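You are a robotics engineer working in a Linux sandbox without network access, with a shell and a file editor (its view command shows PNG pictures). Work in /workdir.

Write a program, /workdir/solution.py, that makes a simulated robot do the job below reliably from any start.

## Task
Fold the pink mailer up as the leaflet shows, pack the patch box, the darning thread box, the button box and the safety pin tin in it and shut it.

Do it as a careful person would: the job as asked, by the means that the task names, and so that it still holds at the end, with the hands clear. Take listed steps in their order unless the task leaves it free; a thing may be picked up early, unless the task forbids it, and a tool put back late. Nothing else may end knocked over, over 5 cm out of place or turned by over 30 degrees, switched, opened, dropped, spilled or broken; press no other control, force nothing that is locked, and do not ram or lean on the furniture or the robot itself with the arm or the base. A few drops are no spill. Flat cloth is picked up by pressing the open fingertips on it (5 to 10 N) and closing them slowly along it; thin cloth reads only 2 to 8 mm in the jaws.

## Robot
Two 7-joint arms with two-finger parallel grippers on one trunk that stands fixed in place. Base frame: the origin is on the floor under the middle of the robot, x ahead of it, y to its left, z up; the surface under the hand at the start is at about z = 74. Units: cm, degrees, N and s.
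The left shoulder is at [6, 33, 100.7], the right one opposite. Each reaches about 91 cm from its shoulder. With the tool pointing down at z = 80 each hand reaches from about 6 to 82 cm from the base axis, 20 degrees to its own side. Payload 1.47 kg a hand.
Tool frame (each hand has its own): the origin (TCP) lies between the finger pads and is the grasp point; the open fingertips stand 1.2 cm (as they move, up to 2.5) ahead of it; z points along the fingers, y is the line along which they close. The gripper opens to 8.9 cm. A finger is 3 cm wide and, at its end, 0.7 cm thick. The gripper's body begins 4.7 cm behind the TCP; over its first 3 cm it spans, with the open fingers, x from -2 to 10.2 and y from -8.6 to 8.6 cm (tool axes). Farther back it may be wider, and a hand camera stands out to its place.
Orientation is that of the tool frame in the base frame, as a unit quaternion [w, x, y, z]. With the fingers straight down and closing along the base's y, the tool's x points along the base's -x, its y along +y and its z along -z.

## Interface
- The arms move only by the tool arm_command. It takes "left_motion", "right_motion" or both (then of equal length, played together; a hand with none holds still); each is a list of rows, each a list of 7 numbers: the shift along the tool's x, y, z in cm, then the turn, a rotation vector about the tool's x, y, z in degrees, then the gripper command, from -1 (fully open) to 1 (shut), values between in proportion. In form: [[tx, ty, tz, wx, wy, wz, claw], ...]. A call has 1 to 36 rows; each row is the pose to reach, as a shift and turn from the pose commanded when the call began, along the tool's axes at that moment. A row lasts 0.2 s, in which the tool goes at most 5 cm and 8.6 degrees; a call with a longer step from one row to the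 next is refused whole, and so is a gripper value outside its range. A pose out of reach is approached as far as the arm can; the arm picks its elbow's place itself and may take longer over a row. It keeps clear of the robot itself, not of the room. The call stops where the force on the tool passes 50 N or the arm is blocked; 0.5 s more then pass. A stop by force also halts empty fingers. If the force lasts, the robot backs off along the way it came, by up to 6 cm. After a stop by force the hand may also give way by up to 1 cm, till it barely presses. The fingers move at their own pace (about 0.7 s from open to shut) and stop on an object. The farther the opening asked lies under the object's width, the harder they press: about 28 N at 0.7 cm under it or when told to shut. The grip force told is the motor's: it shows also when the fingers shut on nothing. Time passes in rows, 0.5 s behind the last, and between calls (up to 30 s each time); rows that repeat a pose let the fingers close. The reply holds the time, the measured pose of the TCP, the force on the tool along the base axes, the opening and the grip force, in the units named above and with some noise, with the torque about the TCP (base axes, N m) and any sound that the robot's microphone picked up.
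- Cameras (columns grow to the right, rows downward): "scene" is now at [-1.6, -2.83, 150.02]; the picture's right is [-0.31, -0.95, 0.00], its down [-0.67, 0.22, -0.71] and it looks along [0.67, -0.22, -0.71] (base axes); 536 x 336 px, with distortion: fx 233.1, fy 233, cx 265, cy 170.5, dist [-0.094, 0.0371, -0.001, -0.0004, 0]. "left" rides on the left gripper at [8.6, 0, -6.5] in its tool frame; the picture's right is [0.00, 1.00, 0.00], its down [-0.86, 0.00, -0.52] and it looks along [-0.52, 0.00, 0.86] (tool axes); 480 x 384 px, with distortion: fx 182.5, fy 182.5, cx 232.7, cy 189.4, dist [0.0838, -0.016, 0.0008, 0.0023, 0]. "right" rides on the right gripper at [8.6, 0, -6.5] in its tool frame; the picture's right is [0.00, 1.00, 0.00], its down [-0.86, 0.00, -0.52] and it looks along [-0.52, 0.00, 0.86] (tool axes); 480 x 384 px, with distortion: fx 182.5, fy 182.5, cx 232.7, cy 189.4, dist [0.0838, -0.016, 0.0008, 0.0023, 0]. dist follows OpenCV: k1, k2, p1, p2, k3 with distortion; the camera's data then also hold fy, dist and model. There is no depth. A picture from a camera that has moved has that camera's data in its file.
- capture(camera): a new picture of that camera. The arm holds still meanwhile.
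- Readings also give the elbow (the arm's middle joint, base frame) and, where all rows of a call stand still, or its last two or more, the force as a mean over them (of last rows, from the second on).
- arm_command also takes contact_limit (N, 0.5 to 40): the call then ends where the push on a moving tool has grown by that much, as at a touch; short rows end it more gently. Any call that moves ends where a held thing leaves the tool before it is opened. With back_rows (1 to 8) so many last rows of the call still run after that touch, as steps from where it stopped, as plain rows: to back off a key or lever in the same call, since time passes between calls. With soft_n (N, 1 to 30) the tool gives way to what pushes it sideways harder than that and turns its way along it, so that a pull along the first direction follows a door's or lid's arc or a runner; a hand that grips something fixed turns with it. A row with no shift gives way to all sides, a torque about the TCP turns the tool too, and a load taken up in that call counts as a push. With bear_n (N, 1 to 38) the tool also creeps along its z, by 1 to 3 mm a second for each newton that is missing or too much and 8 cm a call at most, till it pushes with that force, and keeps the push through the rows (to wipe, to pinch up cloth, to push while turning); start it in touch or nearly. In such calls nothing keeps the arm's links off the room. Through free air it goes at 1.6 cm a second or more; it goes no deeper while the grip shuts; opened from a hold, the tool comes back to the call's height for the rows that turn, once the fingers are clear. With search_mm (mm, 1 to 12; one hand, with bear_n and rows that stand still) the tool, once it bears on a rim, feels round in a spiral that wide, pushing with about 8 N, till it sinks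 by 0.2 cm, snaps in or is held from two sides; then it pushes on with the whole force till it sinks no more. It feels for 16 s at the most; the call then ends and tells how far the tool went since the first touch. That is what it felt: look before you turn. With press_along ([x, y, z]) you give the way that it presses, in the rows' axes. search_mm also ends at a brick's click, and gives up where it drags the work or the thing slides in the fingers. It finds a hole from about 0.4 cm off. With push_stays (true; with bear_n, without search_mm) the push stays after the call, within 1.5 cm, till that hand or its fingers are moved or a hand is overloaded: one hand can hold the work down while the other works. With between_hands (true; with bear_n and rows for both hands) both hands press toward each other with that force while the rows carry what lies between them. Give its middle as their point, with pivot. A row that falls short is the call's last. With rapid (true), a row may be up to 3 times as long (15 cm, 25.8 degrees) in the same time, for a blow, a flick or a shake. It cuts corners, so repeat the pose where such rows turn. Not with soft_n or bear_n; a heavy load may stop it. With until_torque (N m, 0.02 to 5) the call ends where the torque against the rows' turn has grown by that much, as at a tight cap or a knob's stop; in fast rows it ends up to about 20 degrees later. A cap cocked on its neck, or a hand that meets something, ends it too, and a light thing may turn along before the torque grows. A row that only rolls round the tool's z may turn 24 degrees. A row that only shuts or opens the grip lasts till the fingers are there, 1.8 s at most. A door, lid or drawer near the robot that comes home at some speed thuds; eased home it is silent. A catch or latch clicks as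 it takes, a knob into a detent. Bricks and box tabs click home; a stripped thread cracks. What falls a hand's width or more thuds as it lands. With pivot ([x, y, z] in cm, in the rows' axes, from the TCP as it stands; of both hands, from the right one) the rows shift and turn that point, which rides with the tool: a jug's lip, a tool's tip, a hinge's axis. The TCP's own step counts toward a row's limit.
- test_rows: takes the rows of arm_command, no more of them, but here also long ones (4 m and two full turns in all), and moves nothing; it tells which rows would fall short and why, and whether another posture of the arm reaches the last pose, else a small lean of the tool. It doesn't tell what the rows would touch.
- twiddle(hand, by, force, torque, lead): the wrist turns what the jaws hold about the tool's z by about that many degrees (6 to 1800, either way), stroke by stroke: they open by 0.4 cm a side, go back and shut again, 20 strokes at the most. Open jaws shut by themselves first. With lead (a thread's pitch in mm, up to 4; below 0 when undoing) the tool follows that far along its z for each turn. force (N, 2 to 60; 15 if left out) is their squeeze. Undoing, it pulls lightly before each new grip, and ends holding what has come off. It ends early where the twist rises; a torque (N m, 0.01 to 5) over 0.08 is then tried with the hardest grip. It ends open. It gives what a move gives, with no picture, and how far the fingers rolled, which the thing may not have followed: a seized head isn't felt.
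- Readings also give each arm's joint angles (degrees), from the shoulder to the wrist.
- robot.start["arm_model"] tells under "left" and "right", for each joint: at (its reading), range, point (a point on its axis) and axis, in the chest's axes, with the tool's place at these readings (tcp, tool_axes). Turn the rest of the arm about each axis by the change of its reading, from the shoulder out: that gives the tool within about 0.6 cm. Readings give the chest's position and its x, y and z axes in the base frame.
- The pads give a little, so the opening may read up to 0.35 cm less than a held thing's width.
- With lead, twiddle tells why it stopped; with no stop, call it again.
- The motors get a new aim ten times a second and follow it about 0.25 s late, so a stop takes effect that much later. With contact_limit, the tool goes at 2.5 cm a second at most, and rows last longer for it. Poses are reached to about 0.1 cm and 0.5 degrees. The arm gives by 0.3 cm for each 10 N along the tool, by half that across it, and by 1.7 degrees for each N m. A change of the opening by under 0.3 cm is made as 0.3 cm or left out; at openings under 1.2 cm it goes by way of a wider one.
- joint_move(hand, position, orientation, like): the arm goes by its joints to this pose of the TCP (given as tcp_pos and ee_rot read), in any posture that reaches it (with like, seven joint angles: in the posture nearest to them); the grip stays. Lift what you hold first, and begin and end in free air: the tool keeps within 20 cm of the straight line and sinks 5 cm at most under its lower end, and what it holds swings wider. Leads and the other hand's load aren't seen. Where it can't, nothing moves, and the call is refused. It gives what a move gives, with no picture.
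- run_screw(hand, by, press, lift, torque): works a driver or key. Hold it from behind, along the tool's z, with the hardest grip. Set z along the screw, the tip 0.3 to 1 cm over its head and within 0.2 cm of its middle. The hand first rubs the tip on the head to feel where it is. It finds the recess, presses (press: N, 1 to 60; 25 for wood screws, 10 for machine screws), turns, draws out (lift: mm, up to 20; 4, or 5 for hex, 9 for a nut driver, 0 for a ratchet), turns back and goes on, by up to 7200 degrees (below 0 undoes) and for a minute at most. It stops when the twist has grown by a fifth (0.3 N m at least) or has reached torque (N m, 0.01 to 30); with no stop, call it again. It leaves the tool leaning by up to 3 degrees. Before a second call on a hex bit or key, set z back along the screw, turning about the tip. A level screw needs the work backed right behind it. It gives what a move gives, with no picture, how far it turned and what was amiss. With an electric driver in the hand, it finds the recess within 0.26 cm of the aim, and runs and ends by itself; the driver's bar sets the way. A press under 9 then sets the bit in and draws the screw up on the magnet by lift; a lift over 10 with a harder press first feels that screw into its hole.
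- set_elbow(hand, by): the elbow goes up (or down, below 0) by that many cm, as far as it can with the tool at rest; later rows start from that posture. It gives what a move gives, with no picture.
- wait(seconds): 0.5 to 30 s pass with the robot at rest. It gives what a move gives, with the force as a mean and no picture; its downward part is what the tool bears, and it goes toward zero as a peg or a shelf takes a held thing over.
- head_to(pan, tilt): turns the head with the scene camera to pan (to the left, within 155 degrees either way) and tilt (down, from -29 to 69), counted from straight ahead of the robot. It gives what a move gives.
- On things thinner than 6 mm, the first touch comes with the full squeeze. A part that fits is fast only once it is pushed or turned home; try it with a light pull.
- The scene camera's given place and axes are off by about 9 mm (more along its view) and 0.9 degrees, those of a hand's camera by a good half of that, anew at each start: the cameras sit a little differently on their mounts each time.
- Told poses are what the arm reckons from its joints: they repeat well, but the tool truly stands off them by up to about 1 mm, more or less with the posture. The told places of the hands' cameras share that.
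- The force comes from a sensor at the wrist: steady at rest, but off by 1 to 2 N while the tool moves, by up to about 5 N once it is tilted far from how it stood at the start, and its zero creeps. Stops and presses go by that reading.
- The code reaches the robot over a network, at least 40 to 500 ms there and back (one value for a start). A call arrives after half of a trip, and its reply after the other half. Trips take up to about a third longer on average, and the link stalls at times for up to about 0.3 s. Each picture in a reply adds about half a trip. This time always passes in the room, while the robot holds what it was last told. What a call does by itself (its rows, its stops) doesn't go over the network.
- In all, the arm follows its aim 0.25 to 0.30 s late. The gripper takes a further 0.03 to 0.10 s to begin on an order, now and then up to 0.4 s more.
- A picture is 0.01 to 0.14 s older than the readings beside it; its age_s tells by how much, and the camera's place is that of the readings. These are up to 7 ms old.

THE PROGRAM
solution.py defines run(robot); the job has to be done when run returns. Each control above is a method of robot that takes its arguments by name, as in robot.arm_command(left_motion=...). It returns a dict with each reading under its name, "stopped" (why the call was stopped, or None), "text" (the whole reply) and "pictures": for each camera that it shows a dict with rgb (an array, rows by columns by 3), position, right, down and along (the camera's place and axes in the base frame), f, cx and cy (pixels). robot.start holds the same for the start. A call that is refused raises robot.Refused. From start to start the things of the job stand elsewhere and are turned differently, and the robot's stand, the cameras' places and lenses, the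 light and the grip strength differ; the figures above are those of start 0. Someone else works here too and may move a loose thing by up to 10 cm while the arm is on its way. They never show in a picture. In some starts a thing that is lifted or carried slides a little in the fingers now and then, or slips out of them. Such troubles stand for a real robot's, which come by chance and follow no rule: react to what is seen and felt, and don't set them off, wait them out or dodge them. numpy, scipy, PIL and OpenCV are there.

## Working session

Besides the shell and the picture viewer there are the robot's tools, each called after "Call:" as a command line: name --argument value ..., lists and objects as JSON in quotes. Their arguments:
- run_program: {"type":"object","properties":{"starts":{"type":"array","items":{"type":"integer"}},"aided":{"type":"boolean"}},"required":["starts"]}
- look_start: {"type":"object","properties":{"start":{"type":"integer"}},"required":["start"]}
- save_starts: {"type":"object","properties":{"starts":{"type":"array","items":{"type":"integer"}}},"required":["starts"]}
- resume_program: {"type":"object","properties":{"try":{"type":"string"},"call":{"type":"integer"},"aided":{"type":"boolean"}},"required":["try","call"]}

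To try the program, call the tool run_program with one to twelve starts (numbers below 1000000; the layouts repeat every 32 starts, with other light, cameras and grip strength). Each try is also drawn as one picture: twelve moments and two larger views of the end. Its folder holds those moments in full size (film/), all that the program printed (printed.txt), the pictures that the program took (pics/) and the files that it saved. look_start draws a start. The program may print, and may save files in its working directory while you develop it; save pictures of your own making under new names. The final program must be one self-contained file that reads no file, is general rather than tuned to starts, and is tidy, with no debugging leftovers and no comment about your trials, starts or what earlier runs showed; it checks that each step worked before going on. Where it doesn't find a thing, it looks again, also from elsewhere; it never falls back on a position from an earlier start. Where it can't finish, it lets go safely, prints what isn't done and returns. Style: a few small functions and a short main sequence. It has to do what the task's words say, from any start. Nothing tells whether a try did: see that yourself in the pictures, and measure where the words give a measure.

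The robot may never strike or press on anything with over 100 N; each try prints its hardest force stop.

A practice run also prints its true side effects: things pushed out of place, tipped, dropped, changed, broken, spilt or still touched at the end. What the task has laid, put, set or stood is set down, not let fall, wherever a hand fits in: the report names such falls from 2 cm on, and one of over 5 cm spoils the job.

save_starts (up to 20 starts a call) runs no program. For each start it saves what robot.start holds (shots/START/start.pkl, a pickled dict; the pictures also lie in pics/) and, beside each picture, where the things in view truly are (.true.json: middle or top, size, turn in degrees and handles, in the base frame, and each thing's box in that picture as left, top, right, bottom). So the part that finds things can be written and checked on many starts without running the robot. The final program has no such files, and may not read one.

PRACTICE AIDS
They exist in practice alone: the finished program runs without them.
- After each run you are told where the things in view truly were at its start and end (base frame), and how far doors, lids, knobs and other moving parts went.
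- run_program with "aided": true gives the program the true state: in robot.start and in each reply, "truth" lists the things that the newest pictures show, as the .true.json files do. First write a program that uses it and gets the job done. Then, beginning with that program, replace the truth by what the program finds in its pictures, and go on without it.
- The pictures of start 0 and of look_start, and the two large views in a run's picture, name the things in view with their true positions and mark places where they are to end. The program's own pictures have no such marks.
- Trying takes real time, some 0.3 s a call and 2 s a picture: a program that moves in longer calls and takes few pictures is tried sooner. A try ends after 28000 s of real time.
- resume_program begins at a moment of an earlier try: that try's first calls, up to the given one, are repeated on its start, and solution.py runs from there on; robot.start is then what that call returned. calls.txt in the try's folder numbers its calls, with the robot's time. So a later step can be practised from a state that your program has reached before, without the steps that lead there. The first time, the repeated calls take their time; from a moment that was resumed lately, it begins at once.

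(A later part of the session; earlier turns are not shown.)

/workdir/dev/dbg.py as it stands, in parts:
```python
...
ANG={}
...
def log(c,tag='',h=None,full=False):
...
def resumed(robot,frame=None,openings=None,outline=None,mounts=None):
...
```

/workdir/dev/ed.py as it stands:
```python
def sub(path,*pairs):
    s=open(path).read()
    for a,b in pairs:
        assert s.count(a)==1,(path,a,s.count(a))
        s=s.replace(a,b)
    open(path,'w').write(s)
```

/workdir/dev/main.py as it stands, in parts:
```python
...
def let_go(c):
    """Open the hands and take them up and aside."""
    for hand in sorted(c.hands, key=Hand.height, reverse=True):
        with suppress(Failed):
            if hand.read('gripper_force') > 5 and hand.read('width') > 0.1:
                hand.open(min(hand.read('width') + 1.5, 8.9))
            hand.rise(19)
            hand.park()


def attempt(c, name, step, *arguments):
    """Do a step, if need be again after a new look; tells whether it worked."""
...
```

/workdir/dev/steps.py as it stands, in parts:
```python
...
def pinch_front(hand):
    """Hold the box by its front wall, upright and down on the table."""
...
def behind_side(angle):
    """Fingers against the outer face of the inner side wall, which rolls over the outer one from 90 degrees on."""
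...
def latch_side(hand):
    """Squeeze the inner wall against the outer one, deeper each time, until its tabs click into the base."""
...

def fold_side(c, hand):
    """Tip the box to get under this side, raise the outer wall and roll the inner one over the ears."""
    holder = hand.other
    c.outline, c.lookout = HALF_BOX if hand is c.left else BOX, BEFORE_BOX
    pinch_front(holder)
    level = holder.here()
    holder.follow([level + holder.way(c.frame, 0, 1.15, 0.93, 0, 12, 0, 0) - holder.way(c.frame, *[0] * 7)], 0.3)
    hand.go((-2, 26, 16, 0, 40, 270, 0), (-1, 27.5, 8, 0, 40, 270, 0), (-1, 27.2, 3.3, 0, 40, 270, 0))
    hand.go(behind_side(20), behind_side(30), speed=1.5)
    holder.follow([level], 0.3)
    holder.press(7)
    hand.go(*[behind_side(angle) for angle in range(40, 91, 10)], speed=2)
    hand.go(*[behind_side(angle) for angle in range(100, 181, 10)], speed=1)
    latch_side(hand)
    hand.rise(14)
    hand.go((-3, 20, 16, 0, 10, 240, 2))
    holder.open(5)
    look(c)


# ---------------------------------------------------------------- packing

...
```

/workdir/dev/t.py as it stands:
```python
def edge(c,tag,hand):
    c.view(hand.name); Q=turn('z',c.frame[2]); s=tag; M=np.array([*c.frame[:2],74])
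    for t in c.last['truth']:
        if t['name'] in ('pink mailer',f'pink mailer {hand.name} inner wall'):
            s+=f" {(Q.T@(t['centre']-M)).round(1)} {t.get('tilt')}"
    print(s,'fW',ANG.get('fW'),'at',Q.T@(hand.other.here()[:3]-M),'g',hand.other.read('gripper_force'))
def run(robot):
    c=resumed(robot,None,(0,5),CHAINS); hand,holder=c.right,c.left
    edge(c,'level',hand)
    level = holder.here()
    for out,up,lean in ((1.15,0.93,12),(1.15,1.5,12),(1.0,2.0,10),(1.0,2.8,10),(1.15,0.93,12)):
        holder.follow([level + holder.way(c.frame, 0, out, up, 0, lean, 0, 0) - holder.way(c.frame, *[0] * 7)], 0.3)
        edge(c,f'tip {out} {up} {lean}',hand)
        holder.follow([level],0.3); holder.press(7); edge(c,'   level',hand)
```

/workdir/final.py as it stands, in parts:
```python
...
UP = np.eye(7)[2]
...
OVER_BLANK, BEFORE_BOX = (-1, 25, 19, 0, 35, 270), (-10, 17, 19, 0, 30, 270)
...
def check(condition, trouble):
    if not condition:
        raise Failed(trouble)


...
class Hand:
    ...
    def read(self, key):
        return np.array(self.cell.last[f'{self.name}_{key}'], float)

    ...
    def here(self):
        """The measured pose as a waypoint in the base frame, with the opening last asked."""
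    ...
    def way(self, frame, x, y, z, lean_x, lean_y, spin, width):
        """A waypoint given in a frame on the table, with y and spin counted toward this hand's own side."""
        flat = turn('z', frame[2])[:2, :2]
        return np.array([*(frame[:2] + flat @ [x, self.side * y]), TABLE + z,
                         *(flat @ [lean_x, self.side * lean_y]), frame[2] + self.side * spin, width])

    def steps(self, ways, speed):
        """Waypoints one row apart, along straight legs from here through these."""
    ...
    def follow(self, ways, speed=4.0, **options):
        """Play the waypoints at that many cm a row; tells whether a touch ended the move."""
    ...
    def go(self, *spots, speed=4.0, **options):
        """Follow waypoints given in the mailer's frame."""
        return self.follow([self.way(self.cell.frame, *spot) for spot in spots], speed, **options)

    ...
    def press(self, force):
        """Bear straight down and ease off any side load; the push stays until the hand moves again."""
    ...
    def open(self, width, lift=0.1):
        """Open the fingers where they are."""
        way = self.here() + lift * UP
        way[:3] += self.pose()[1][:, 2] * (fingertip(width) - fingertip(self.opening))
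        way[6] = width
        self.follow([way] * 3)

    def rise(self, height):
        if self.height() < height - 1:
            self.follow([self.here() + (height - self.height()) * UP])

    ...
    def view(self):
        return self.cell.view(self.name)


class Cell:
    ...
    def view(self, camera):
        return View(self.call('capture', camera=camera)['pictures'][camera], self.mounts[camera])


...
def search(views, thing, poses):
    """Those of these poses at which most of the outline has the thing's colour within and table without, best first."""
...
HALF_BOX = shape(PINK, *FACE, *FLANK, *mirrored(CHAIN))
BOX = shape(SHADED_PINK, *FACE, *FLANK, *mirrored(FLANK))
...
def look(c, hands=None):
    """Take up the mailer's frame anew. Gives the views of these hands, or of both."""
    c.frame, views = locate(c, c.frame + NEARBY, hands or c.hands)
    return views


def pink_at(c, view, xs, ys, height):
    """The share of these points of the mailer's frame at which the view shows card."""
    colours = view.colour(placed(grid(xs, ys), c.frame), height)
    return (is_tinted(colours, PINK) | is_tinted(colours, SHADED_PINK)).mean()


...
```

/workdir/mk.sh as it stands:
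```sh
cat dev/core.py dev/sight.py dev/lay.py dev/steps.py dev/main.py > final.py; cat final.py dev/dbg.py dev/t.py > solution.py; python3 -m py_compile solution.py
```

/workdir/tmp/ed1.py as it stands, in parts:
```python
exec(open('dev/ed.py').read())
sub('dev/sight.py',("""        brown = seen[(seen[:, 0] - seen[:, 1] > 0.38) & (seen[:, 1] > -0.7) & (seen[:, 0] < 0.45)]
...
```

```bash
cd /workdir && python3 - <<'E'
exec(open('dev/ed.py').read())
s=open('dev/steps.py').read()
a=s.index('def fold_side(c, hand):'); b=s.index('# ---------------------------------------------------------------- packing')
s=s[:a]+'''def get_under_side(c, hand):
    """Have the other hand tip the box, put a finger under the raised edge and let the box down again."""
    holder = hand.other
    hand.go((-2, 26, 16, 0, 40, 270, 0), (-1, 27.5, 8, 0, 40, 270, 0), (-1, 27.2, 3.3, 0, 40, 270, 0))
    unloaded = hand.read('contact_force')
    level = holder.here()
    holder.follow([level + holder.way(c.frame, 0, 1, 2.6, 0, 10.5, 0, 0) - holder.way(c.frame, *[0] * 7)], 0.4)
    hand.go((-1, 24, 3.3, 0, 40, 270, 0), speed=1.5)
    holder.follow([level + 0.4 * UP], 0.3)
    holder.press(7)
    hand.go(*[behind_side(angle) for angle in range(20, 61, 10)], speed=1.5)
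    check(np.linalg.norm(hand.read('contact_force') - unloaded) > 0.0, 'the finger missed the side')


def fold_side(c, hand):
    """Raise the outer wall of this side and roll the inner one over the ears."""
    pinch_front(hand.other)
    get_under_side(c, hand)
    c.outline, c.lookout = HALF_BOX if hand is c.left else BOX, BEFORE_BOX
    hand.go(*[behind_side(angle) for angle in range(70, 91, 10)], speed=2)
    hand.go(*[behind_side(angle) for angle in range(100, 181, 10)], speed=1)
    latch_side(hand)
    hand.rise(14)
    hand.go((-3, 20, 16, 0, 10, 240, 2))
    hand.other.open(5)
    look(c)


'''+s[b:]
open('dev/steps.py','w').write(s)
E
cat > dev/t_side.py <<'E'
def run(robot):
    c=resumed(robot,None,OPEN,OUT); hand=getattr(c,HAND)
    global pinch_front
    keep=pinch_front; pinch_front=lambda h:None
    try: fold_side(c,hand)
    except Failed as e: print('FAILED',e)
    print(''.join(l[:150]+'\n' for l in open('log.txt').read().split('\n') if 'under' in l or 'fold_side' in l and 'latch' not in l or 'see#' in l), ANG)
E
(cat dev/t_side.py; echo "OPEN,OUT,HAND=(5,0),CHAINS,'left'") > dev/t.py; sh mk.sh
```

```text
(no output)
```

Call:
resume_program --try "097_start4015" --call 177 --aided true

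```text
start 4015: the program ran to its end; ended at 431 s after 14 calls; force stops 0; side effects: kit mailer front is still touched; kit mailer left front ear is still touched; kit mailer left back ear is still touched; picture: runs/103_start4015/film.png
truly, at the start (base frame, cm): pink mailer middle [56.7, 1.1, 74.1], turned -61.0 degrees; patch box middle [69.6, 31.5, 74.8], turned 116.0 degrees; pink mailer inside top [57.1, 1.3, 74.3], turned -61.0 degrees; darning thread box middle [53.6, -37.4, 74.8], turned -97.0 degrees; button box middle [58.5, 25.1, 74.8], turned 58.0 degrees; safety pin tin middle [69.1, -41.7, 74.8], turned 70.0 degrees; pink mailer left inner wall middle [46.4, 20.0, 74.1], turned to 0.0 degrees (shut 90.0, open 0.0); pink mailer left wall top middle [48.4, 16.4, 74.1], turned to 0.0 degrees (shut 90.0, open 0.0); pink mailer left outer wall middle [50.4, 12.7, 74.1], turned to -0.0 degrees (shut 90.0, open 0.0); pink mailer left back ear middle [59.1, 15.2, 74.1], turned to 0.0 degrees (shut 90.0, open 0.0); pink mailer right front ear middle [54.3, -13.0, 74.1], turned to -0.0 degrees (shut 90.0, open 0.0); pink mailer left front ear middle [43.5, 6.8, 74.1], turned to -0.0 degrees (shut 90.0, open 0.0); pink mailer front wall middle [48.8, -3.2, 74.1], turned to -0.0 degrees (shut 90.0, open 0.0); pink mailer left lid wing middle [67.0, 19.3, 74.1], turned to 0.0 degrees (shut 90.0, open 0.0); pink mailer back wall middle [64.6, 5.4, 74.1], turned to -0.0 degrees (shut 90.0, open 0.0); pink mailer right outer wall middle [63.0, -10.5, 74.1], turned to -0.0 degrees (shut 90.0, open 0.0)
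truly, at the end (base frame, cm): pink mailer middle [50.5, -4.4, 74.1], turned -91.0 degrees; patch box middle [69.6, 31.5, 74.8], turned 116.0 degrees; pink mailer inside top [50.9, -4.4, 74.3], turned -91.0 degrees; button box middle [58.6, 25.2, 74.8], turned 59.0 degrees; pink mailer left front ear middle [47.7, 4.6, 77.9], turned to 89.6 degrees (shut 90.0, open 0.0); pink mailer left back ear middle [53.8, 4.5, 78.0], turned to 89.7 degrees (shut 90.0, open 0.0); pink mailer right front ear middle [47.5, -13.5, 77.9], turned to 86.7 degrees (shut 90.0, open 0.0); pink mailer front wall middle [45.3, -4.4, 78.0], turned to 89.2 degrees (shut 90.0, open 0.0); pink mailer left outer wall middle [50.7, 8.8, 74.2], turned to 0.1 degrees (shut 90.0, open 0.0); pink mailer left lid wing middle [56.7, 6.5, 86.7], turned to 0.5 degrees (shut 90.0, open 0.0); pink mailer right back ear middle [53.6, -13.8, 78.0], turned to 82.4 degrees (shut 90.0, open 0.0); pink mailer left wall top middle [50.7, 13.0, 74.2], turned to 0.0 degrees (shut 90.0, open 0.0); pink mailer back wall middle [56.0, -4.5, 78.0], turned to 85.6 degrees (shut 90.0, open 0.0); pink mailer right outer wall middle [50.3, -17.6, 74.2], turned to 0.1 degrees (shut 90.0, open 0.0); pink mailer lid middle [56.6, -4.5, 86.8], turned to 0.6 degrees (shut 90.0, open 0.0); pink mailer right lid wing middle [56.4, -15.5, 86.7], turned to 0.1 degrees (shut 90.0, open 0.0)
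truly, parts that move: pink mailer left inner wall turns from 90 (shut) to 0 (open) degrees: 0 at the start, -0.4 to 0 on the way, -0.1 at the end; pink mailer left wall top turns from 90 (shut) to 0 (open) degrees: 0 at the start, -0.4 to 0.1 on the way, 0 at the end; pink mailer left outer wall turns from 90 (shut) to 0 (open) degrees: -0 at the start, -2.3 to 0.1 on the way, 0.1 at the end; pink mailer left back ear turns from 90 (shut) to 0 (open) degrees: 0 at the start, 0 to 89.9 on the way, 89.7 at the end; pink mailer right front ear turns from 90 (shut) to 0 (open) degrees: -0 at the start, -0 to 86.8 on the way, 86.7 at the end; pink mailer left front ear turns from 90 (shut) to 0 (open) degrees: -0 at the start, -0 to 89.8 on the way, 89.6 at the end; pink mailer front wall turns from 90 (shut) to 0 (open) degrees: -0 at the start, -0 to 89.7 on the way, 89.2 at the end; pink mailer left lid wing turns from 90 (shut) to 0 (open) degrees: 0 at the start, 0 to 0.5 on the way, 0.5 at the end
FAILED the side wall is not between the fingers
#1 get_under_side<fold_side L[-1.  27.4  3.3] F[-0.6  0.8 -0.3] LfE=83 RbE=82 RfE=87 bW=87 fW=90
#2 get_under_side<fold_side R[-5.3 -5.5  7.2] F[ 0.6 -2.2 -0.2] w0.27 RoW=4 fW=85 dM[-0.3 -0.7  0. ] tilt7
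#3 get_under_side<fold_side L[-1.  24.   3.3] F[-0.8  0.7 -0.1] LoW=-2 dM[-0.2 -0.8  0. ] tilt7
#4 get_under_side<fold_side R[-4.9 -4.3  5.9] F[ 0.3 -4.2  8.4] w0.31 LoW=0 RoW=0 fW=90
#5 press<get_under_side R[-4.9 -4.3  5.9] F[-0.  -4.   8.9] w0.27 
#6 press<get_under_side R[-5.  -4.4  5.9] F[0.7 0.6 6.3] w0.27 
#7 get_under_side<fold_side L[-1.1 17.4 11. ] F[-0.7  0.4 -0.5] LbE=83
#8 fold_side L[-1.  10.9 13.5] F[-0.5  0.4 -0.4] 
#9 fold_side L[-1.1  6.8  8.3] F[-0.6  0.2 -0.2] 
 {'RfE': 86.7, 'fW': 89.2, 'LiW': -0.1, 'RbE': 82.4, 'RoW': 0.1, 'bW': 85.6, 'LWt': 0.0, 'RlG': 0.1, 'l': 0.6, 'RWt': -0.2, 'LfE': 89.6, 'LoW': 0.1, 'LlG': 0.5, 'LbE': 89.7, 'T': 1.0}
```

```bash
cd /workdir && (cat dev/t_side.py; echo "OPEN,OUT,HAND=(0,5),HALF_BOX,'right'") > dev/t.py; sh mk.sh
```

```text
(no output)
```

Call:
resume_program --try "096_start4001" --call 252 --aided true

```text
start 4001: the program ran to its end; ended at 606 s after 14 calls; force stops 0; side effects: kit mailer front is still touched; kit mailer right front ear is still touched; kit mailer right back ear is still touched; picture: runs/104_start4001/film.png
truly, at the start (base frame, cm): pink mailer middle [61.7, -2.1, 74.1], turned 55.0 degrees; patch box middle [62.4, 37.2, 74.8], turned 39.0 degrees; pink mailer inside top [61.4, -1.8, 74.3], turned 55.0 degrees; darning thread box middle [53.2, -32.0, 74.8], turned 96.0 degrees; button box middle [47.3, 38.7, 74.8], turned 143.0 degrees; safety pin tin middle [64.3, -34.0, 74.8], turned -42.0 degrees; pink mailer tuck flap middle [40.2, 13.1, 74.1], turned to -0.0 degrees (shut 90.0, open 0.0); pink mailer lid middle [47.1, 8.2, 74.1], turned to -0.0 degrees (shut 90.0, open 0.0); pink mailer right lid wing middle [53.6, 17.2, 74.1],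 turned to 0.0 degrees (shut 90.0, open 0.0); pink mailer back wall middle [54.3, 3.1, 74.1], turned to -0.0 degrees (shut 90.0, open 0.0); pink mailer left lid wing middle [40.8, -0.9, 74.1], turned to 0.0 degrees (shut 90.0, open 0.0); pink mailer right back ear middle [60.9, 12.3, 74.1], turned to 0.0 degrees (shut 90.0, open 0.0); pink mailer left inner wall middle [49.3, -19.6, 74.1], turned to 0.0 degrees (shut 90.0, open 0.0); pink mailer left wall top middle [51.7, -16.3, 74.1], turned to 0.0 degrees (shut 90.0, open 0.0); pink mailer left outer wall middle [54.1, -12.8, 74.1], turned to -0.0 degrees (shut 90.0, open 0.0); pink mailer left back ear middle [47.9, -6.2, 74.1], turned to 0.0 degrees (shut 90.0, open 0.0)
truly, at the end (base frame, cm): pink mailer middle [47.1, 2.4, 74.2], turned -91.0 degrees; pink mailer inside top [47.5, 2.3, 74.3], turned -91.0 degrees; darning thread box middle [53.0, -32.8, 74.8], turned 96.0 degrees; button box middle [47.3, 38.7, 74.8], turned 143.0 degrees; safety pin tin middle [64.3, -34.0, 74.8], turned -42.0 degrees; pink mailer right front ear middle [44.0, -6.6, 77.9], turned to 89.3 degrees (shut 90.0, open 0.0); pink mailer right back ear middle [49.8, -6.7, 77.9], turned to 89.4 degrees (shut 90.0, open 0.0); pink mailer left front ear middle [44.5, 11.4, 77.9], turned to 89.5 degrees (shut 90.0, open 0.0); pink mailer left wall top middle [47.3, 11.4, 81.9], turned to 89.4 degrees (shut 90.0, open 0.0); pink mailer front wall middle [42.0, 2.5, 78.0], turned to 90.1 degrees (shut 90.0, open 0.0); pink mailer right outer wall middle [46.8, -10.8, 74.2], turned to 0.1 degrees (shut 90.0, open 0.0); pink mailer left inner wall middle [47.3, 11.0, 78.1], turned to 90.0 degrees (shut 90.0, open 0.0); pink mailer left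 outer wall middle [47.3, 11.7, 78.1], turned to 89.6 degrees (shut 90.0, open 0.0); pink mailer right lid wing middle [52.1, -8.8, 86.8], turned to 0.1 degrees (shut 90.0, open 0.0); pink mailer left back ear middle [50.2, 11.3, 77.9], turned to 89.5 degrees (shut 90.0, open 0.0); pink mailer right wall top middle [46.7, -15.0, 74.2], turned to -0.1 degrees (shut 90.0, open 0.0)
truly, parts that move: pink mailer tuck flap turns from 90 (shut) to 0 (open) degrees: -0 at the start, -0 to -0 on the way, -0 at the end; pink mailer lid turns from 90 (shut) to 0 (open) degrees: -0 at the start, -0 to 0.8 on the way, 0.3 at the end; pink mailer right lid wing turns from 90 (shut) to 0 (open) degrees: 0 at the start, 0 to 0.1 on the way, 0.1 at the end; pink mailer back wall turns from 90 (shut) to 0 (open) degrees: -0 at the start, -0 to 89 on the way, 89 at the end; pink mailer left lid wing turns from 90 (shut) to 0 (open) degrees: 0 at the start, 0 to 0.4 on the way, 0.3 at the end; pink mailer right back ear turns from 90 (shut) to 0 (open) degrees: 0 at the start, 0 to 89.5 on the way, 89.4 at the end; pink mailer left inner wall turns from 90 (shut) to 0 (open) degrees: 0 at the start, 0 to 90 on the way, 90 at the end; pink mailer left wall top turns from 90 (shut) to 0 (open) degrees: 0 at the start, 0 to 90 on the way, 89.4 at the end
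FAILED the side wall is not between the fingers
#1 get_under_side<fold_side R[ -1.1 -27.3   3.2] F[ 0.1  0.2 -0.3] LWt=90 LbE=90 LfE=90 LiW=90 LoW=90 bW=89 fW=90
#2 get_under_side<fold_side L[-5.3  5.2  7.4] F[ 0.2  0.3 -0.1] w0.32  dM[-0.2  0.8  0. ] tilt2
#3 get_under_side<fold_side R[ -1.  -23.9   3.3] F[ 0.1  0.4 -0.4]  dM[-0.2  0.8  0. ] tilt3
#4 get_under_side<fold_side L[-4.7  4.3  6.5] F[-1.6  5.  19.1] w0.32  dM[ 0.3  0.1 -1. ] tilt0
#5 press<get_under_side L[-4.9  4.2  6.5] F[0.4 2.4 7.3] w0.32  dM[0.3 0.1 0. ] tilt1
#6 press<get_under_side L[-4.9  4.2  6.5] F[ 0.2 -1.   5.3] w0.32 
#7 get_under_side<fold_side R[ -1.  -17.4  10.9] F[ 0.1  0.4 -0.6] 
#8 fold_side R[ -1.  -10.9  13.4] F[-0.   0.4 -0.3] RfE=84
#9 fold_side R[-1.  -6.8  8.2] F[ 0.2  0.5 -0.1] RbE=82
 {'LfE': 89.5, 'LWt': 89.4, 'fW': 90.1, 'LiW': 90.0, 'LoW': 89.6, 'RiW': 0.2, 'LbE': 89.5, 'bW': 89.0, 'RWt': -0.1, 'LlG': 0.3, 'l': 0.3, 'RlG': 0.1, 'RfE': 89.3, 'RbE': 89.4, 'RoW': 0.1}
```

```bash
cd /workdir && ls runs/*/log.txt | wc -l; python3 - <<'E'
import glob,re,numpy as np,collections
rows=[]
for f in sorted(glob.glob('runs/0[5-8]*/log.txt')):
    L=[l for l in open(f).read().split('\n') if re.match(r'#\d+ (press<)?fold_side',l)]
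    for i,l in enumerate(L):
        m=re.search(r'[LR]\[\s*(\S+)\s+(\S+)\s+(\S+?)\s*\] F\[(.*?)\]',l)
        if m and abs(abs(float(m[2]))-27.2)<.4 and i+5<len(L):
            F=lambda l:np.array(re.search(r'F\[(.*?)\]',l)[1].split(),float)
            t=re.search(r'tilt(\d+)',L[i-1]); 
            rows.append((f[5:18],l.split()[2][0],int(t[1]) if t else -1,np.linalg.norm(F(L[i+1])-F(l)),(F(L[i+1])-F(l)).round(1)))
print(len(rows)); print(collections.Counter((r[1],r[2]) for r in rows))
d=np.array([r[3] for r in rows]); print(np.percentile(d,[0,2,10,50,90,100]))
for r in sorted(rows,key=lambda r:r[3])[:8]: print(r)
print(rows[-3:])
E
```

```text
119
153
Counter({('L', 11): 65, ('R', 11): 60, ('R', 12): 8, ('R', 10): 7, ('L', 10): 6, ('L', 12): 6, ('R', 1): 1})
[0.2236068  0.3        0.37416574 0.64807407 0.90883469 1.43527001]
('087_start3012', 'L', 11, np.float64(0.22360679774997894), array([-0.2,  0. , -0.1]))
('062_start33/l', 'R', 11, np.float64(0.223606797749979), array([ 0.1,  0. , -0.2]))
('071_start73/l', 'R', 11, np.float64(0.22360679774997902), array([ 0. , -0.2, -0.1]))
('068_start70/l', 'L', 11, np.float64(0.3), array([ 0.2,  0.1, -0.2]))
('064_start44/l', 'L', 11, np.float64(0.30000000000000004), array([ 0.1,  0.2, -0.2]))
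('068_start60/l', 'R', 11, np.float64(0.30000000000000004), array([ 0. ,  0. , -0.3]))
('070_start64/l', 'L', 11, np.float64(0.30000000000000004), array([-0.2,  0.1, -0.2]))
('071_start64/l', 'R', 11, np.float64(0.30000000000000004), array([ 0.1, -0.2,  0.2]))
[('088_start3012', 'R', 10, np.float64(0.6999999999999998), array([ 0.3, -0.2, -0.6])), ('089_start3012', 'L', 11, np.float64(0.9899494936611664), array([ 0.1,  0.9, -0.4])), ('089_start3012', 'R', 10, np.float64(0.5830951894845299), array([ 0.3,  0. , -0.5]))]
```

```bash
cd /workdir && python3 - <<'E'
exec(open('dev/ed.py').read())
s=open('dev/steps.py').read()
a=s.index('def get_under_side(c, hand):'); b=s.index('def fold_side(c, hand):')
s=s[:a]+'''def lift_side(c, hand):
    """Have the other hand tip the box, get a finger under the raised edge and swing that side up."""
    holder = hand.other
    level = holder.here()
    holder.follow([level + holder.way(c.frame, 0, 1.15, 0.93, 0, 12, 0, 0) - holder.way(c.frame, *[0] * 7)], 0.3)
    hand.go((-2, 26, 16, 0, 40, 270, 0), (-1, 27.5, 8, 0, 40, 270, 0), (-1, 27.2, 3.3, 0, 40, 270, 0))
    hand.go(behind_side(20), behind_side(30), speed=1.5)
    holder.follow([level], 0.3)
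    holder.press(7)
    hand.go(*[behind_side(angle) for angle in (40, 50, 60)], speed=2)
    check(pink_at(c, hand.view(), [2.5, 3.5], hand.side * np.array([22, 23]), 0) < 0.5, 'the finger missed the side')


'''+s[b:]
s=s.replace('    get_under_side(c, hand)\n','    lift_side(c, hand)\n').replace("for angle in range(70, 91, 10)], speed=2)","for angle in (70, 80, 90)], speed=2)")
open('dev/steps.py','w').write(s)
sub('dev/main.py',("if hand.read('gripper_force') > 5 and hand.read('width') > 0.1:","if hand.read('width') > hand.opening + 0.1:"))
E
cat > dev/t_side.py <<'E'
def run(robot):
    c=resumed(robot,None,OPEN,OUT); hand=getattr(c,HAND)
    global pinch_front
    keep=pinch_front
    def skip(h):
        global pinch_front
        pinch_front=keep
    pinch_front=skip
    attempt(c,'side',fold_side,hand)
    if hand is c.left: attempt(c,'side',fold_side,c.right)
    print(''.join(l[:150]+'\n' for l in open('log.txt').read().split('\n') if 'tilt' in l or 'FAIL' in l or 'pink' in l or l.startswith('==') or 'let_go' in l))
E
(cat dev/t_side.py; echo "OPEN,OUT,HAND=(5,0),CHAINS,'left'") > dev/t.py; sh mk.sh
```

```text
(no output)
```

Call:
resume_program --try "097_start4015" --call 177 --aided true

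```text
start 4015: the program ran to its end; ended at 544 s after 79 calls; force stops 0; side effects: none; picture: runs/105_start4015/film.png
truly, at the start (base frame, cm): pink mailer middle [56.7, 1.1, 74.1], turned -61.0 degrees; patch box middle [69.6, 31.5, 74.8], turned 116.0 degrees; pink mailer inside top [57.1, 1.3, 74.3], turned -61.0 degrees; darning thread box middle [53.6, -37.4, 74.8], turned -97.0 degrees; button box middle [58.5, 25.1, 74.8], turned 58.0 degrees; safety pin tin middle [69.1, -41.7, 74.8], turned 70.0 degrees; pink mailer left inner wall middle [46.4, 20.0, 74.1], turned to 0.0 degrees (shut 90.0, open 0.0); pink mailer left wall top middle [48.4, 16.4, 74.1], turned to 0.0 degrees (shut 90.0, open 0.0); pink mailer left outer wall middle [50.4, 12.7, 74.1], turned to -0.0 degrees (shut 90.0, open 0.0); pink mailer left back ear middle [59.1, 15.2, 74.1], turned to 0.0 degrees (shut 90.0, open 0.0); pink mailer right front ear middle [54.3, -13.0, 74.1], turned to -0.0 degrees (shut 90.0, open 0.0); pink mailer left front ear middle [43.5, 6.8, 74.1], turned to -0.0 degrees (shut 90.0, open 0.0); pink mailer front wall middle [48.8, -3.2, 74.1], turned to -0.0 degrees (shut 90.0, open 0.0); pink mailer left lid wing middle [67.0, 19.3, 74.1], turned to 0.0 degrees (shut 90.0, open 0.0); pink mailer back wall middle [64.6, 5.4, 74.1], turned to -0.0 degrees (shut 90.0, open 0.0); pink mailer right outer wall middle [63.0, -10.5, 74.1], turned to -0.0 degrees (shut 90.0, open 0.0)
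truly, at the end (base frame, cm): pink mailer middle [50.2, -4.5, 74.1], turned -92.0 degrees; patch box middle [69.6, 31.5, 74.8], turned 116.0 degrees; pink mailer inside top [50.6, -4.5, 74.3], turned -92.0 degrees; darning thread box middle [53.6, -37.4, 74.8], turned -97.0 degrees; button box middle [58.6, 25.2, 74.8], turned 59.0 degrees; safety pin tin middle [69.1, -41.7, 74.8], turned 70.0 degrees; pink mailer left lid wing middle [55.7, 6.3, 86.7], turned to 0.5 degrees (shut 90.0, open 0.0); pink mailer left wall top middle [50.4, 4.5, 81.9], turned to 89.3 degrees (shut 90.0, open 0.0); pink mailer right lid wing middle [55.1, -15.7, 86.7], turned to 0.1 degrees (shut 90.0, open 0.0); pink mailer right wall top middle [49.9, -13.5, 81.9], turned to 89.3 degrees (shut 90.0, open 0.0); pink mailer left outer wall middle [50.4, 4.8, 78.0], turned to 89.6 degrees (shut 90.0, open 0.0); pink mailer left inner wall middle [50.4, 4.1, 78.1], turned to 90.2 degrees (shut 90.0, open 0.0); pink mailer right outer wall middle [49.9, -13.9, 78.0], turned to 89.6 degrees (shut 90.0, open 0.0); pink mailer right inner wall middle [49.9, -13.2, 78.1], turned to 90.1 degrees (shut 90.0, open 0.0); pink mailer left back ear middle [53.3, 4.4, 77.9], turned to 89.5 degrees (shut 90.0, open 0.0); pink mailer tuck flap middle [55.4, -4.7, 95.3], turned to 0.9 degrees (shut 90.0, open 0.0)
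truly, parts that move: pink mailer left inner wall turns from 90 (shut) to 0 (open) degrees: 0 at the start, -0.3 to 109.5 on the way, 90.2 at the end; pink mailer left wall top turns from 90 (shut) to 0 (open) degrees: 0 at the start, 0 to 96.1 on the way, 89.3 at the end; pink mailer left outer wall turns from 90 (shut) to 0 (open) degrees: -0 at the start, -0 to 90.2 on the way, 89.6 at the end; pink mailer left back ear turns from 90 (shut) to 0 (open) degrees: 0 at the start, 0 to 89.8 on the way, 89.5 at the end; pink mailer right front ear turns from 90 (shut) to 0 (open) degrees: -0 at the start, -0 to 89.5 on the way, 89.5 at the end; pink mailer left front ear turns from 90 (shut) to 0 (open) degrees: -0 at the start, -0 to 89.8 on the way, 89.5 at the end; pink mailer front wall turns from 90 (shut) to 0 (open) degrees: -0 at the start, -0 to 90 on the way, 89.7 at the end; pink mailer left lid wing turns from 90 (shut) to 0 (open) degrees: 0 at the start, 0 to 0.5 on the way, 0.5 at the end
0.82 locate<look
== 47 side True LWt=90 LbE=89 LfE=90 LiW=90 LoW=90 RbE=82 RfE=87 bW=89 fW=90
#48 pinch_front<fold_side L[-5.7  4.4 13.9] F[-0.7  0.8 -0.3]  dM[0.2 0.6 0.9] tilt0
#49 pinch_front<fold_side L[-5.1  4.3  5. ] F[-0.5  0.6 -0.4]  dM[0.2 0.6 0.9] tilt0
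#50 pinch_front<fold_side L[-5.1  4.3  5.1] F[-0.3  1.9  4.7] w0.27  dM[ 0.1  0.5 -0.1] tilt0
#51 press<pinch_front L[-5.1  4.3  5.1] F[-0.7  1.3  6.2] w0.27  dM[ 0.1  0.5 -0.1] tilt0
#52 press<pinch_front L[-5.1  4.3  5.1] F[-1.1  0.2  7.8] w0.27  dM[ 0.1  0.5 -0.1] tilt0
#53 lift_side<fold_side L[-5.1  5.4  6. ] F[ 0.1 -1.3  5.9] w0.27  dM[ 0.1  0.7 -0.1] tilt11
#54 lift_side<fold_side R[ -1.1 -27.2   3.2] F[ 1.3 -2.6  0.2]  dM[ 0.1  0.8 -0.1] tilt11
#55 lift_side<fold_side R[ -1.  -21.6   5.5] F[ 1.1 -2.4 -0.1] RWt=4 RiW=4 RoW=8 dM[ 0.1  0.8 -0.1] tilt11
#56 lift_side<fold_side L[-5.   4.5  5.1] F[-1.7  3.2  5.5] w0.31 RWt=8 RiW=8 RoW=24 dM[ 0.2  0.7 -0.1] tilt0
#57 press<lift_side L[-5.   4.5  5.1] F[-2.   3.8  7.4] w0.27  dM[ 0.2  0.7 -0.1] tilt0
#58 press<lift_side L[-5.1  4.5  5.1] F[0.2 0.1 8.2] w0.27  dM[0.1 0.8 0.9] tilt1
#59 lift_side<fold_side R[ -1.  -17.4  10.9] F[ 1.6 -3.   0.2] RoW=51 dM[0.1 0.8 0.9] tilt0
  pink#60 0.00 lift_side<fold_side
#61 fold_side R[ -0.9 -10.9  13.4] F[ 0.7 -0.9  0. ] RWt=6 RfE=89 RiW=5 RoW=82 dM[ 0.1  0.8 -0.1] tilt0
#62 fold_side R[-1.1 -6.7  8.2] F[0.8 0.7 1.2] RWt=83 RbE=89 RiW=11 RoW=88 dM[ 0.1  0.8 -0.1] tilt0
#63 latch_side<fold_side R[-0.3 -7.2  3.7] F[0.5 1.5 1.4] RWt=98 RiW=42 dM[ 0.1  0.8 -0.1] tilt0
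#64 latch_side<fold_side R[-0.4 -8.1  3.6] F[-0.5  9.6 -0.2] w2.28 RiW=66 RoW=89 dM[ 0.   0.3 -0.1] tilt0
#69 press_tabs<latch_side R[-0.1 -9.2  2.4] F[0.5 3.7 1.5] RWt=84 RiW=97 dM[ 0.   0.3 -0.1] tilt0
#70 press_tabs<latch_side R[-0.1 -9.2  1.4] F[-3.6  1.7 12.4] RWt=89 RiW=91 dM[ 0.   0.4 -0.1] tilt0
#71 open<press_tabs R[-0.1 -9.2  1.5] F[0.9 3.6 2.5]  dM[ 0.   0.4 -0.1] tilt0
#72 rise<fold_side R[-0.1 -9.3 13.9] F[ 0.6  0.8 -0.2]  dM[ 0.   0.6 -0.1] tilt0
#73 fold_side R[ -3.  -19.9  16. ] F[0.8 0.1 0. ]  dM[ 0.   0.7 -0.1] tilt0
#74 open<fold_side L[-5.3  4.8  5. ] F[-0.4  0.6 -0.4]  dM[ 0.   0.7 -0.1] tilt0
#75 rise<park L[-5.3  4.8 14. ] F[-0.7  0.4 -0.6]  dM[ 0.   0.7 -0.1] tilt0
#76 park<locate JM  dM[ 0.   0.7 -0.1] tilt0
#77 park<locate JM  dM[ 0.   0.7 -0.1] tilt0
  see#79 pink [49.8 -5.  -1.5] err[-0.36 -0.53  0.49] share 0.71 locate<look
== 79 side True LWt=89 LbE=90 LfE=90 LiW=90 LoW=90 RWt=89 RbE=90 RfE=90 RiW=90 RoW=90 bW=89 fW=90
```

```bash
cd /workdir && (cat dev/t_side.py; echo "OPEN,OUT,HAND=(0,5),HALF_BOX,'right'") > dev/t.py; sh mk.sh
```

```text
(no output)
```

Call:
resume_program --try "096_start4001" --call 252 --aided true

```text
start 4001: the program ran to its end; ended at 660 s after 47 calls; force stops 0; side effects: none; picture: runs/106_start4001/film.png
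truly, at the start (base frame, cm): pink mailer middle [61.7, -2.1, 74.1], turned 55.0 degrees; patch box middle [62.4, 37.2, 74.8], turned 39.0 degrees; pink mailer inside top [61.4, -1.8, 74.3], turned 55.0 degrees; darning thread box middle [53.2, -32.0, 74.8], turned 96.0 degrees; button box middle [47.3, 38.7, 74.8], turned 143.0 degrees; safety pin tin middle [64.3, -34.0, 74.8], turned -42.0 degrees; pink mailer tuck flap middle [40.2, 13.1, 74.1], turned to -0.0 degrees (shut 90.0, open 0.0); pink mailer lid middle [47.1, 8.2, 74.1], turned to -0.0 degrees (shut 90.0, open 0.0); pink mailer right lid wing middle [53.6, 17.2, 74.1], turned to 0.0 degrees (shut 90.0, open 0.0); pink mailer back wall middle [54.3, 3.1, 74.1], turned to -0.0 degrees (shut 90.0, open 0.0); pink mailer left lid wing middle [40.8, -0.9, 74.1], turned to 0.0 degrees (shut 90.0, open 0.0); pink mailer right back ear middle [60.9, 12.3, 74.1], turned to 0.0 degrees (shut 90.0, open 0.0); pink mailer left inner wall middle [49.3, -19.6, 74.1], turned to 0.0 degrees (shut 90.0, open 0.0); pink mailer left wall top middle [51.7, -16.3, 74.1], turned to 0.0 degrees (shut 90.0, open 0.0); pink mailer left outer wall middle [54.1, -12.8, 74.1], turned to -0.0 degrees (shut 90.0, open 0.0); pink mailer left back ear middle [47.9, -6.2, 74.1], turned to 0.0 degrees (shut 90.0, open 0.0)
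truly, at the end (base frame, cm): pink mailer middle [46.8, 2.1, 74.1], turned -91.0 degrees; patch box middle [62.4, 37.2, 74.8], turned 39.0 degrees; pink mailer inside top [47.2, 2.1, 74.3], turned -91.0 degrees; darning thread box middle [53.0, -32.8, 74.8], turned 96.0 degrees; button box middle [47.3, 38.7, 74.8], turned 143.0 degrees; safety pin tin middle [64.3, -34.0, 74.8], turned -42.0 degrees; pink mailer left lid wing middle [52.2, 13.1, 86.7], turned to 0.3 degrees (shut 90.0, open 0.0); pink mailer left wall top middle [47.0, 11.2, 81.9], turned to 89.6 degrees (shut 90.0, open 0.0); pink mailer right lid wing middle [52.0, -9.0, 86.7], turned to 0.1 degrees (shut 90.0, open 0.0); pink mailer right wall top middle [46.7, -6.9, 81.9], turned to 88.7 degrees (shut 90.0, open 0.0); pink mailer left outer wall middle [47.0, 11.5, 78.0], turned to 89.6 degrees (shut 90.0, open 0.0); pink mailer left inner wall middle [47.0, 10.8, 78.1], turned to 89.9 degrees (shut 90.0, open 0.0); pink mailer right outer wall middle [46.7, -7.2, 78.0], turned to 89.6 degrees (shut 90.0, open 0.0); pink mailer right inner wall middle [46.7, -6.5, 78.1], turned to 90.8 degrees (shut 90.0, open 0.0); pink mailer left back ear middle [49.9, 11.1, 77.9], turned to 89.5 degrees (shut 90.0, open 0.0); pink mailer tuck flap middle [52.1, 2.1, 95.3], turned to 0.9 degrees (shut 90.0, open 0.0)
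truly, parts that move: pink mailer tuck flap turns from 90 (shut) to 0 (open) degrees: -0 at the start, -0 to 1 on the way, 0.9 at the end; pink mailer lid turns from 90 (shut) to 0 (open) degrees: -0 at the start, -0 to 0.8 on the way, 0.4 at the end; pink mailer right lid wing turns from 90 (shut) to 0 (open) degrees: 0 at the start, 0 to 0.1 on the way, 0.1 at the end; pink mailer back wall turns from 90 (shut) to 0 (open) degrees: -0 at the start, -0 to 89.3 on the way, 89.3 at the end; pink mailer left lid wing turns from 90 (shut) to 0 (open) degrees: 0 at the start, 0 to 0.4 on the way, 0.3 at the end; pink mailer right back ear turns from 90 (shut) to 0 (open) degrees: 0 at the start, 0 to 90 on the way, 89.5 at the end; pink mailer left inner wall turns from 90 (shut) to 0 (open) degrees: 0 at the start, 0 to 89.9 on the way, 89.9 at the end; pink mailer left wall top turns from 90 (shut) to 0 (open) degrees: 0 at the start, 0 to 90 on the way, 89.6 at the end
ying to side: the finger missed the side.
#1 lift_side<fold_side L[-5.3  5.3  5.7] F[0.3 0.5 0.1] w0.32 LWt=90 LbE=89 LfE=90 LiW=90 LoW=90 RbE=82 RfE=84 bW=89 fW=90 dM[-0.1  1.   0. ] tilt0
#2 lift_side<fold_side R[ -1.1 -27.2   3.1] F[ 0.1  0.2 -0.5]  dM[-0.1  1.   0. ] tilt0
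#3 lift_side<fold_side R[ -1.  -21.6   5.5] F[ 0.1  0.1 -0.4]  dM[-0.1  1.   0. ] tilt0
#4 lift_side<fold_side L[-4.9  4.2  5.7] F[ 0.2  3.2 10.9] w0.29  dM[ 0.3 -0.3  0. ] tilt0
#5 press<lift_side L[-5.   4.2  5.7] F[0.8 1.9 5.8] w0.29  dM[ 0.2 -0.3  0. ] tilt1
#6 press<lift_side L[-4.9  4.2  5.7] F[-0.2  0.6  7.8] w0.32  dM[ 0.2 -0.3  0. ] tilt0
#7 lift_side<fold_side R[ -1.  -17.3  10.9] F[-0.   0.2 -0.5]  dM[ 0.2 -0.3  0. ] tilt0
  pink#8 1.00 lift_side<fold_side
  FAIL#8 the finger missed the side
#9 rise<let_go R[ -0.9 -17.3  19. ] F[ 0.4  0.2 -0.6]  dM[ 0.2 -0.3  0. ] tilt0
#10 park<let_go JM  dM[ 0.2 -0.3  0. ] tilt0
#11 open<let_go L[-5.1  4.3  5.4] F[0.3 0.2 0.4]  dM[ 0.2 -0.3  0. ] tilt0
#12 rise<let_go L[-5.1  4.4 19. ] F[0.2 0.3 0.2]  dM[ 0.2 -0.3  0. ] tilt0
#13 park<let_go JM  dM[ 0.2 -0.3  0. ] tilt0
  see#15 pink [46.7  1.9 -1.4] err[-0.43 -0.13 -0.37] share 0.99 locate<look
#16 pinch_front<fold_side L[-5.7  4.2 13.8] F[0.2 0.5 0.6]  dM[0.4 0.1 0.4] tilt0
#17 pinch_front<fold_side L[-5.1  4.4  5.1] F[0.1 0.1 0.6]  dM[0.4 0.1 0.4] tilt0
#21 lift_side<fold_side L[-5.1  5.4  5.9] F[ 0.5 -1.4  5.7] w0.29  dM[0.  0.4 0.4] tilt11
#22 lift_side<fold_side R[ -1.  -27.2   3.3] F[ 0.3  0.4 -0.4]  dM[0.  0.4 0.4] tilt11
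#23 lift_side<fold_side R[ -1.  -21.6   5.5] F[ 0.4 -0.1 -0.9] RWt=4 RiW=4 RoW=7 dM[0.1 0.5 0.4] tilt11
#24 lift_side<fold_side L[-5.   4.4  5. ] F[-0.2  2.4  6.3] w0.29 RWt=8 RiW=8 RoW=25 dM[0.1 0.3 0.4] tilt0
#25 press<lift_side L[-5.   4.4  5. ] F[0.7 1.8 7.2] w0.29  dM[0.1 0.3 0.4] tilt0
#26 press<lift_side L[-5.   4.4  5. ] F[-0.2  0.4  5.6] w0.29  dM[0.1 0.3 0.4] tilt0
#27 lift_side<fold_side R[ -1.  -17.4  10.9] F[ 0.4 -0.3 -0.9] RoW=52 dM[0.2 0.3 0.4] tilt0
  pink#28 0.00 lift_side<fold_side
#29 fold_side R[ -1.  -10.9  13.5] F[ 0.  -0.3  0. ] RWt=6 RiW=5 RoW=84 dM[0.1 0.3 0.4] tilt0
#30 fold_side R[-1.  -6.8  8.2] F[-0.   0.3  1.1] RWt=82 RbE=89 RfE=89 RiW=11 RoW=88 dM[0.1 0.3 0.4] tilt0
#31 latch_side<fold_side R[-0.3 -7.1  3.8] F[0.2 0.6 1.4] RWt=98 RiW=39 dM[0.1 0.3 0.4] tilt0
  see#47 pink [47.   1.9 -0.5] err[ 0.17 -0.19  0.54] share 0.98 locate<look
== 47 side True LWt=90 LbE=90 LfE=90 LiW=90 LoW=90 RWt=89 RbE=90 RfE=90 RiW=91 RoW=90 bW=89 fW=90
```

```bash
cd /workdir && : > dev/t.py && sh mk.sh && cp final.py solution.py && cp final.py final_v6.py && awk 'length>120' solution.py; wc -l solution.py; grep -n -i -E "truth|debug|dbg|open\(|imwrite|pickle" solution.py; python3 -c "import ast;ast.parse(open('solution.py').read())"
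```

```text
1047 solution.py
149:    def open(self, width, lift=0.1):
692:    hand.other.open(5)
716:    hand.open(3.5, 0.5)
730:            hand.open(3)
760:    hand.other.open(5)
863:        hand.open(width + 1, 0.05)
1008:                hand.open(min(hand.read('width') + 1.5, 8.9))
```

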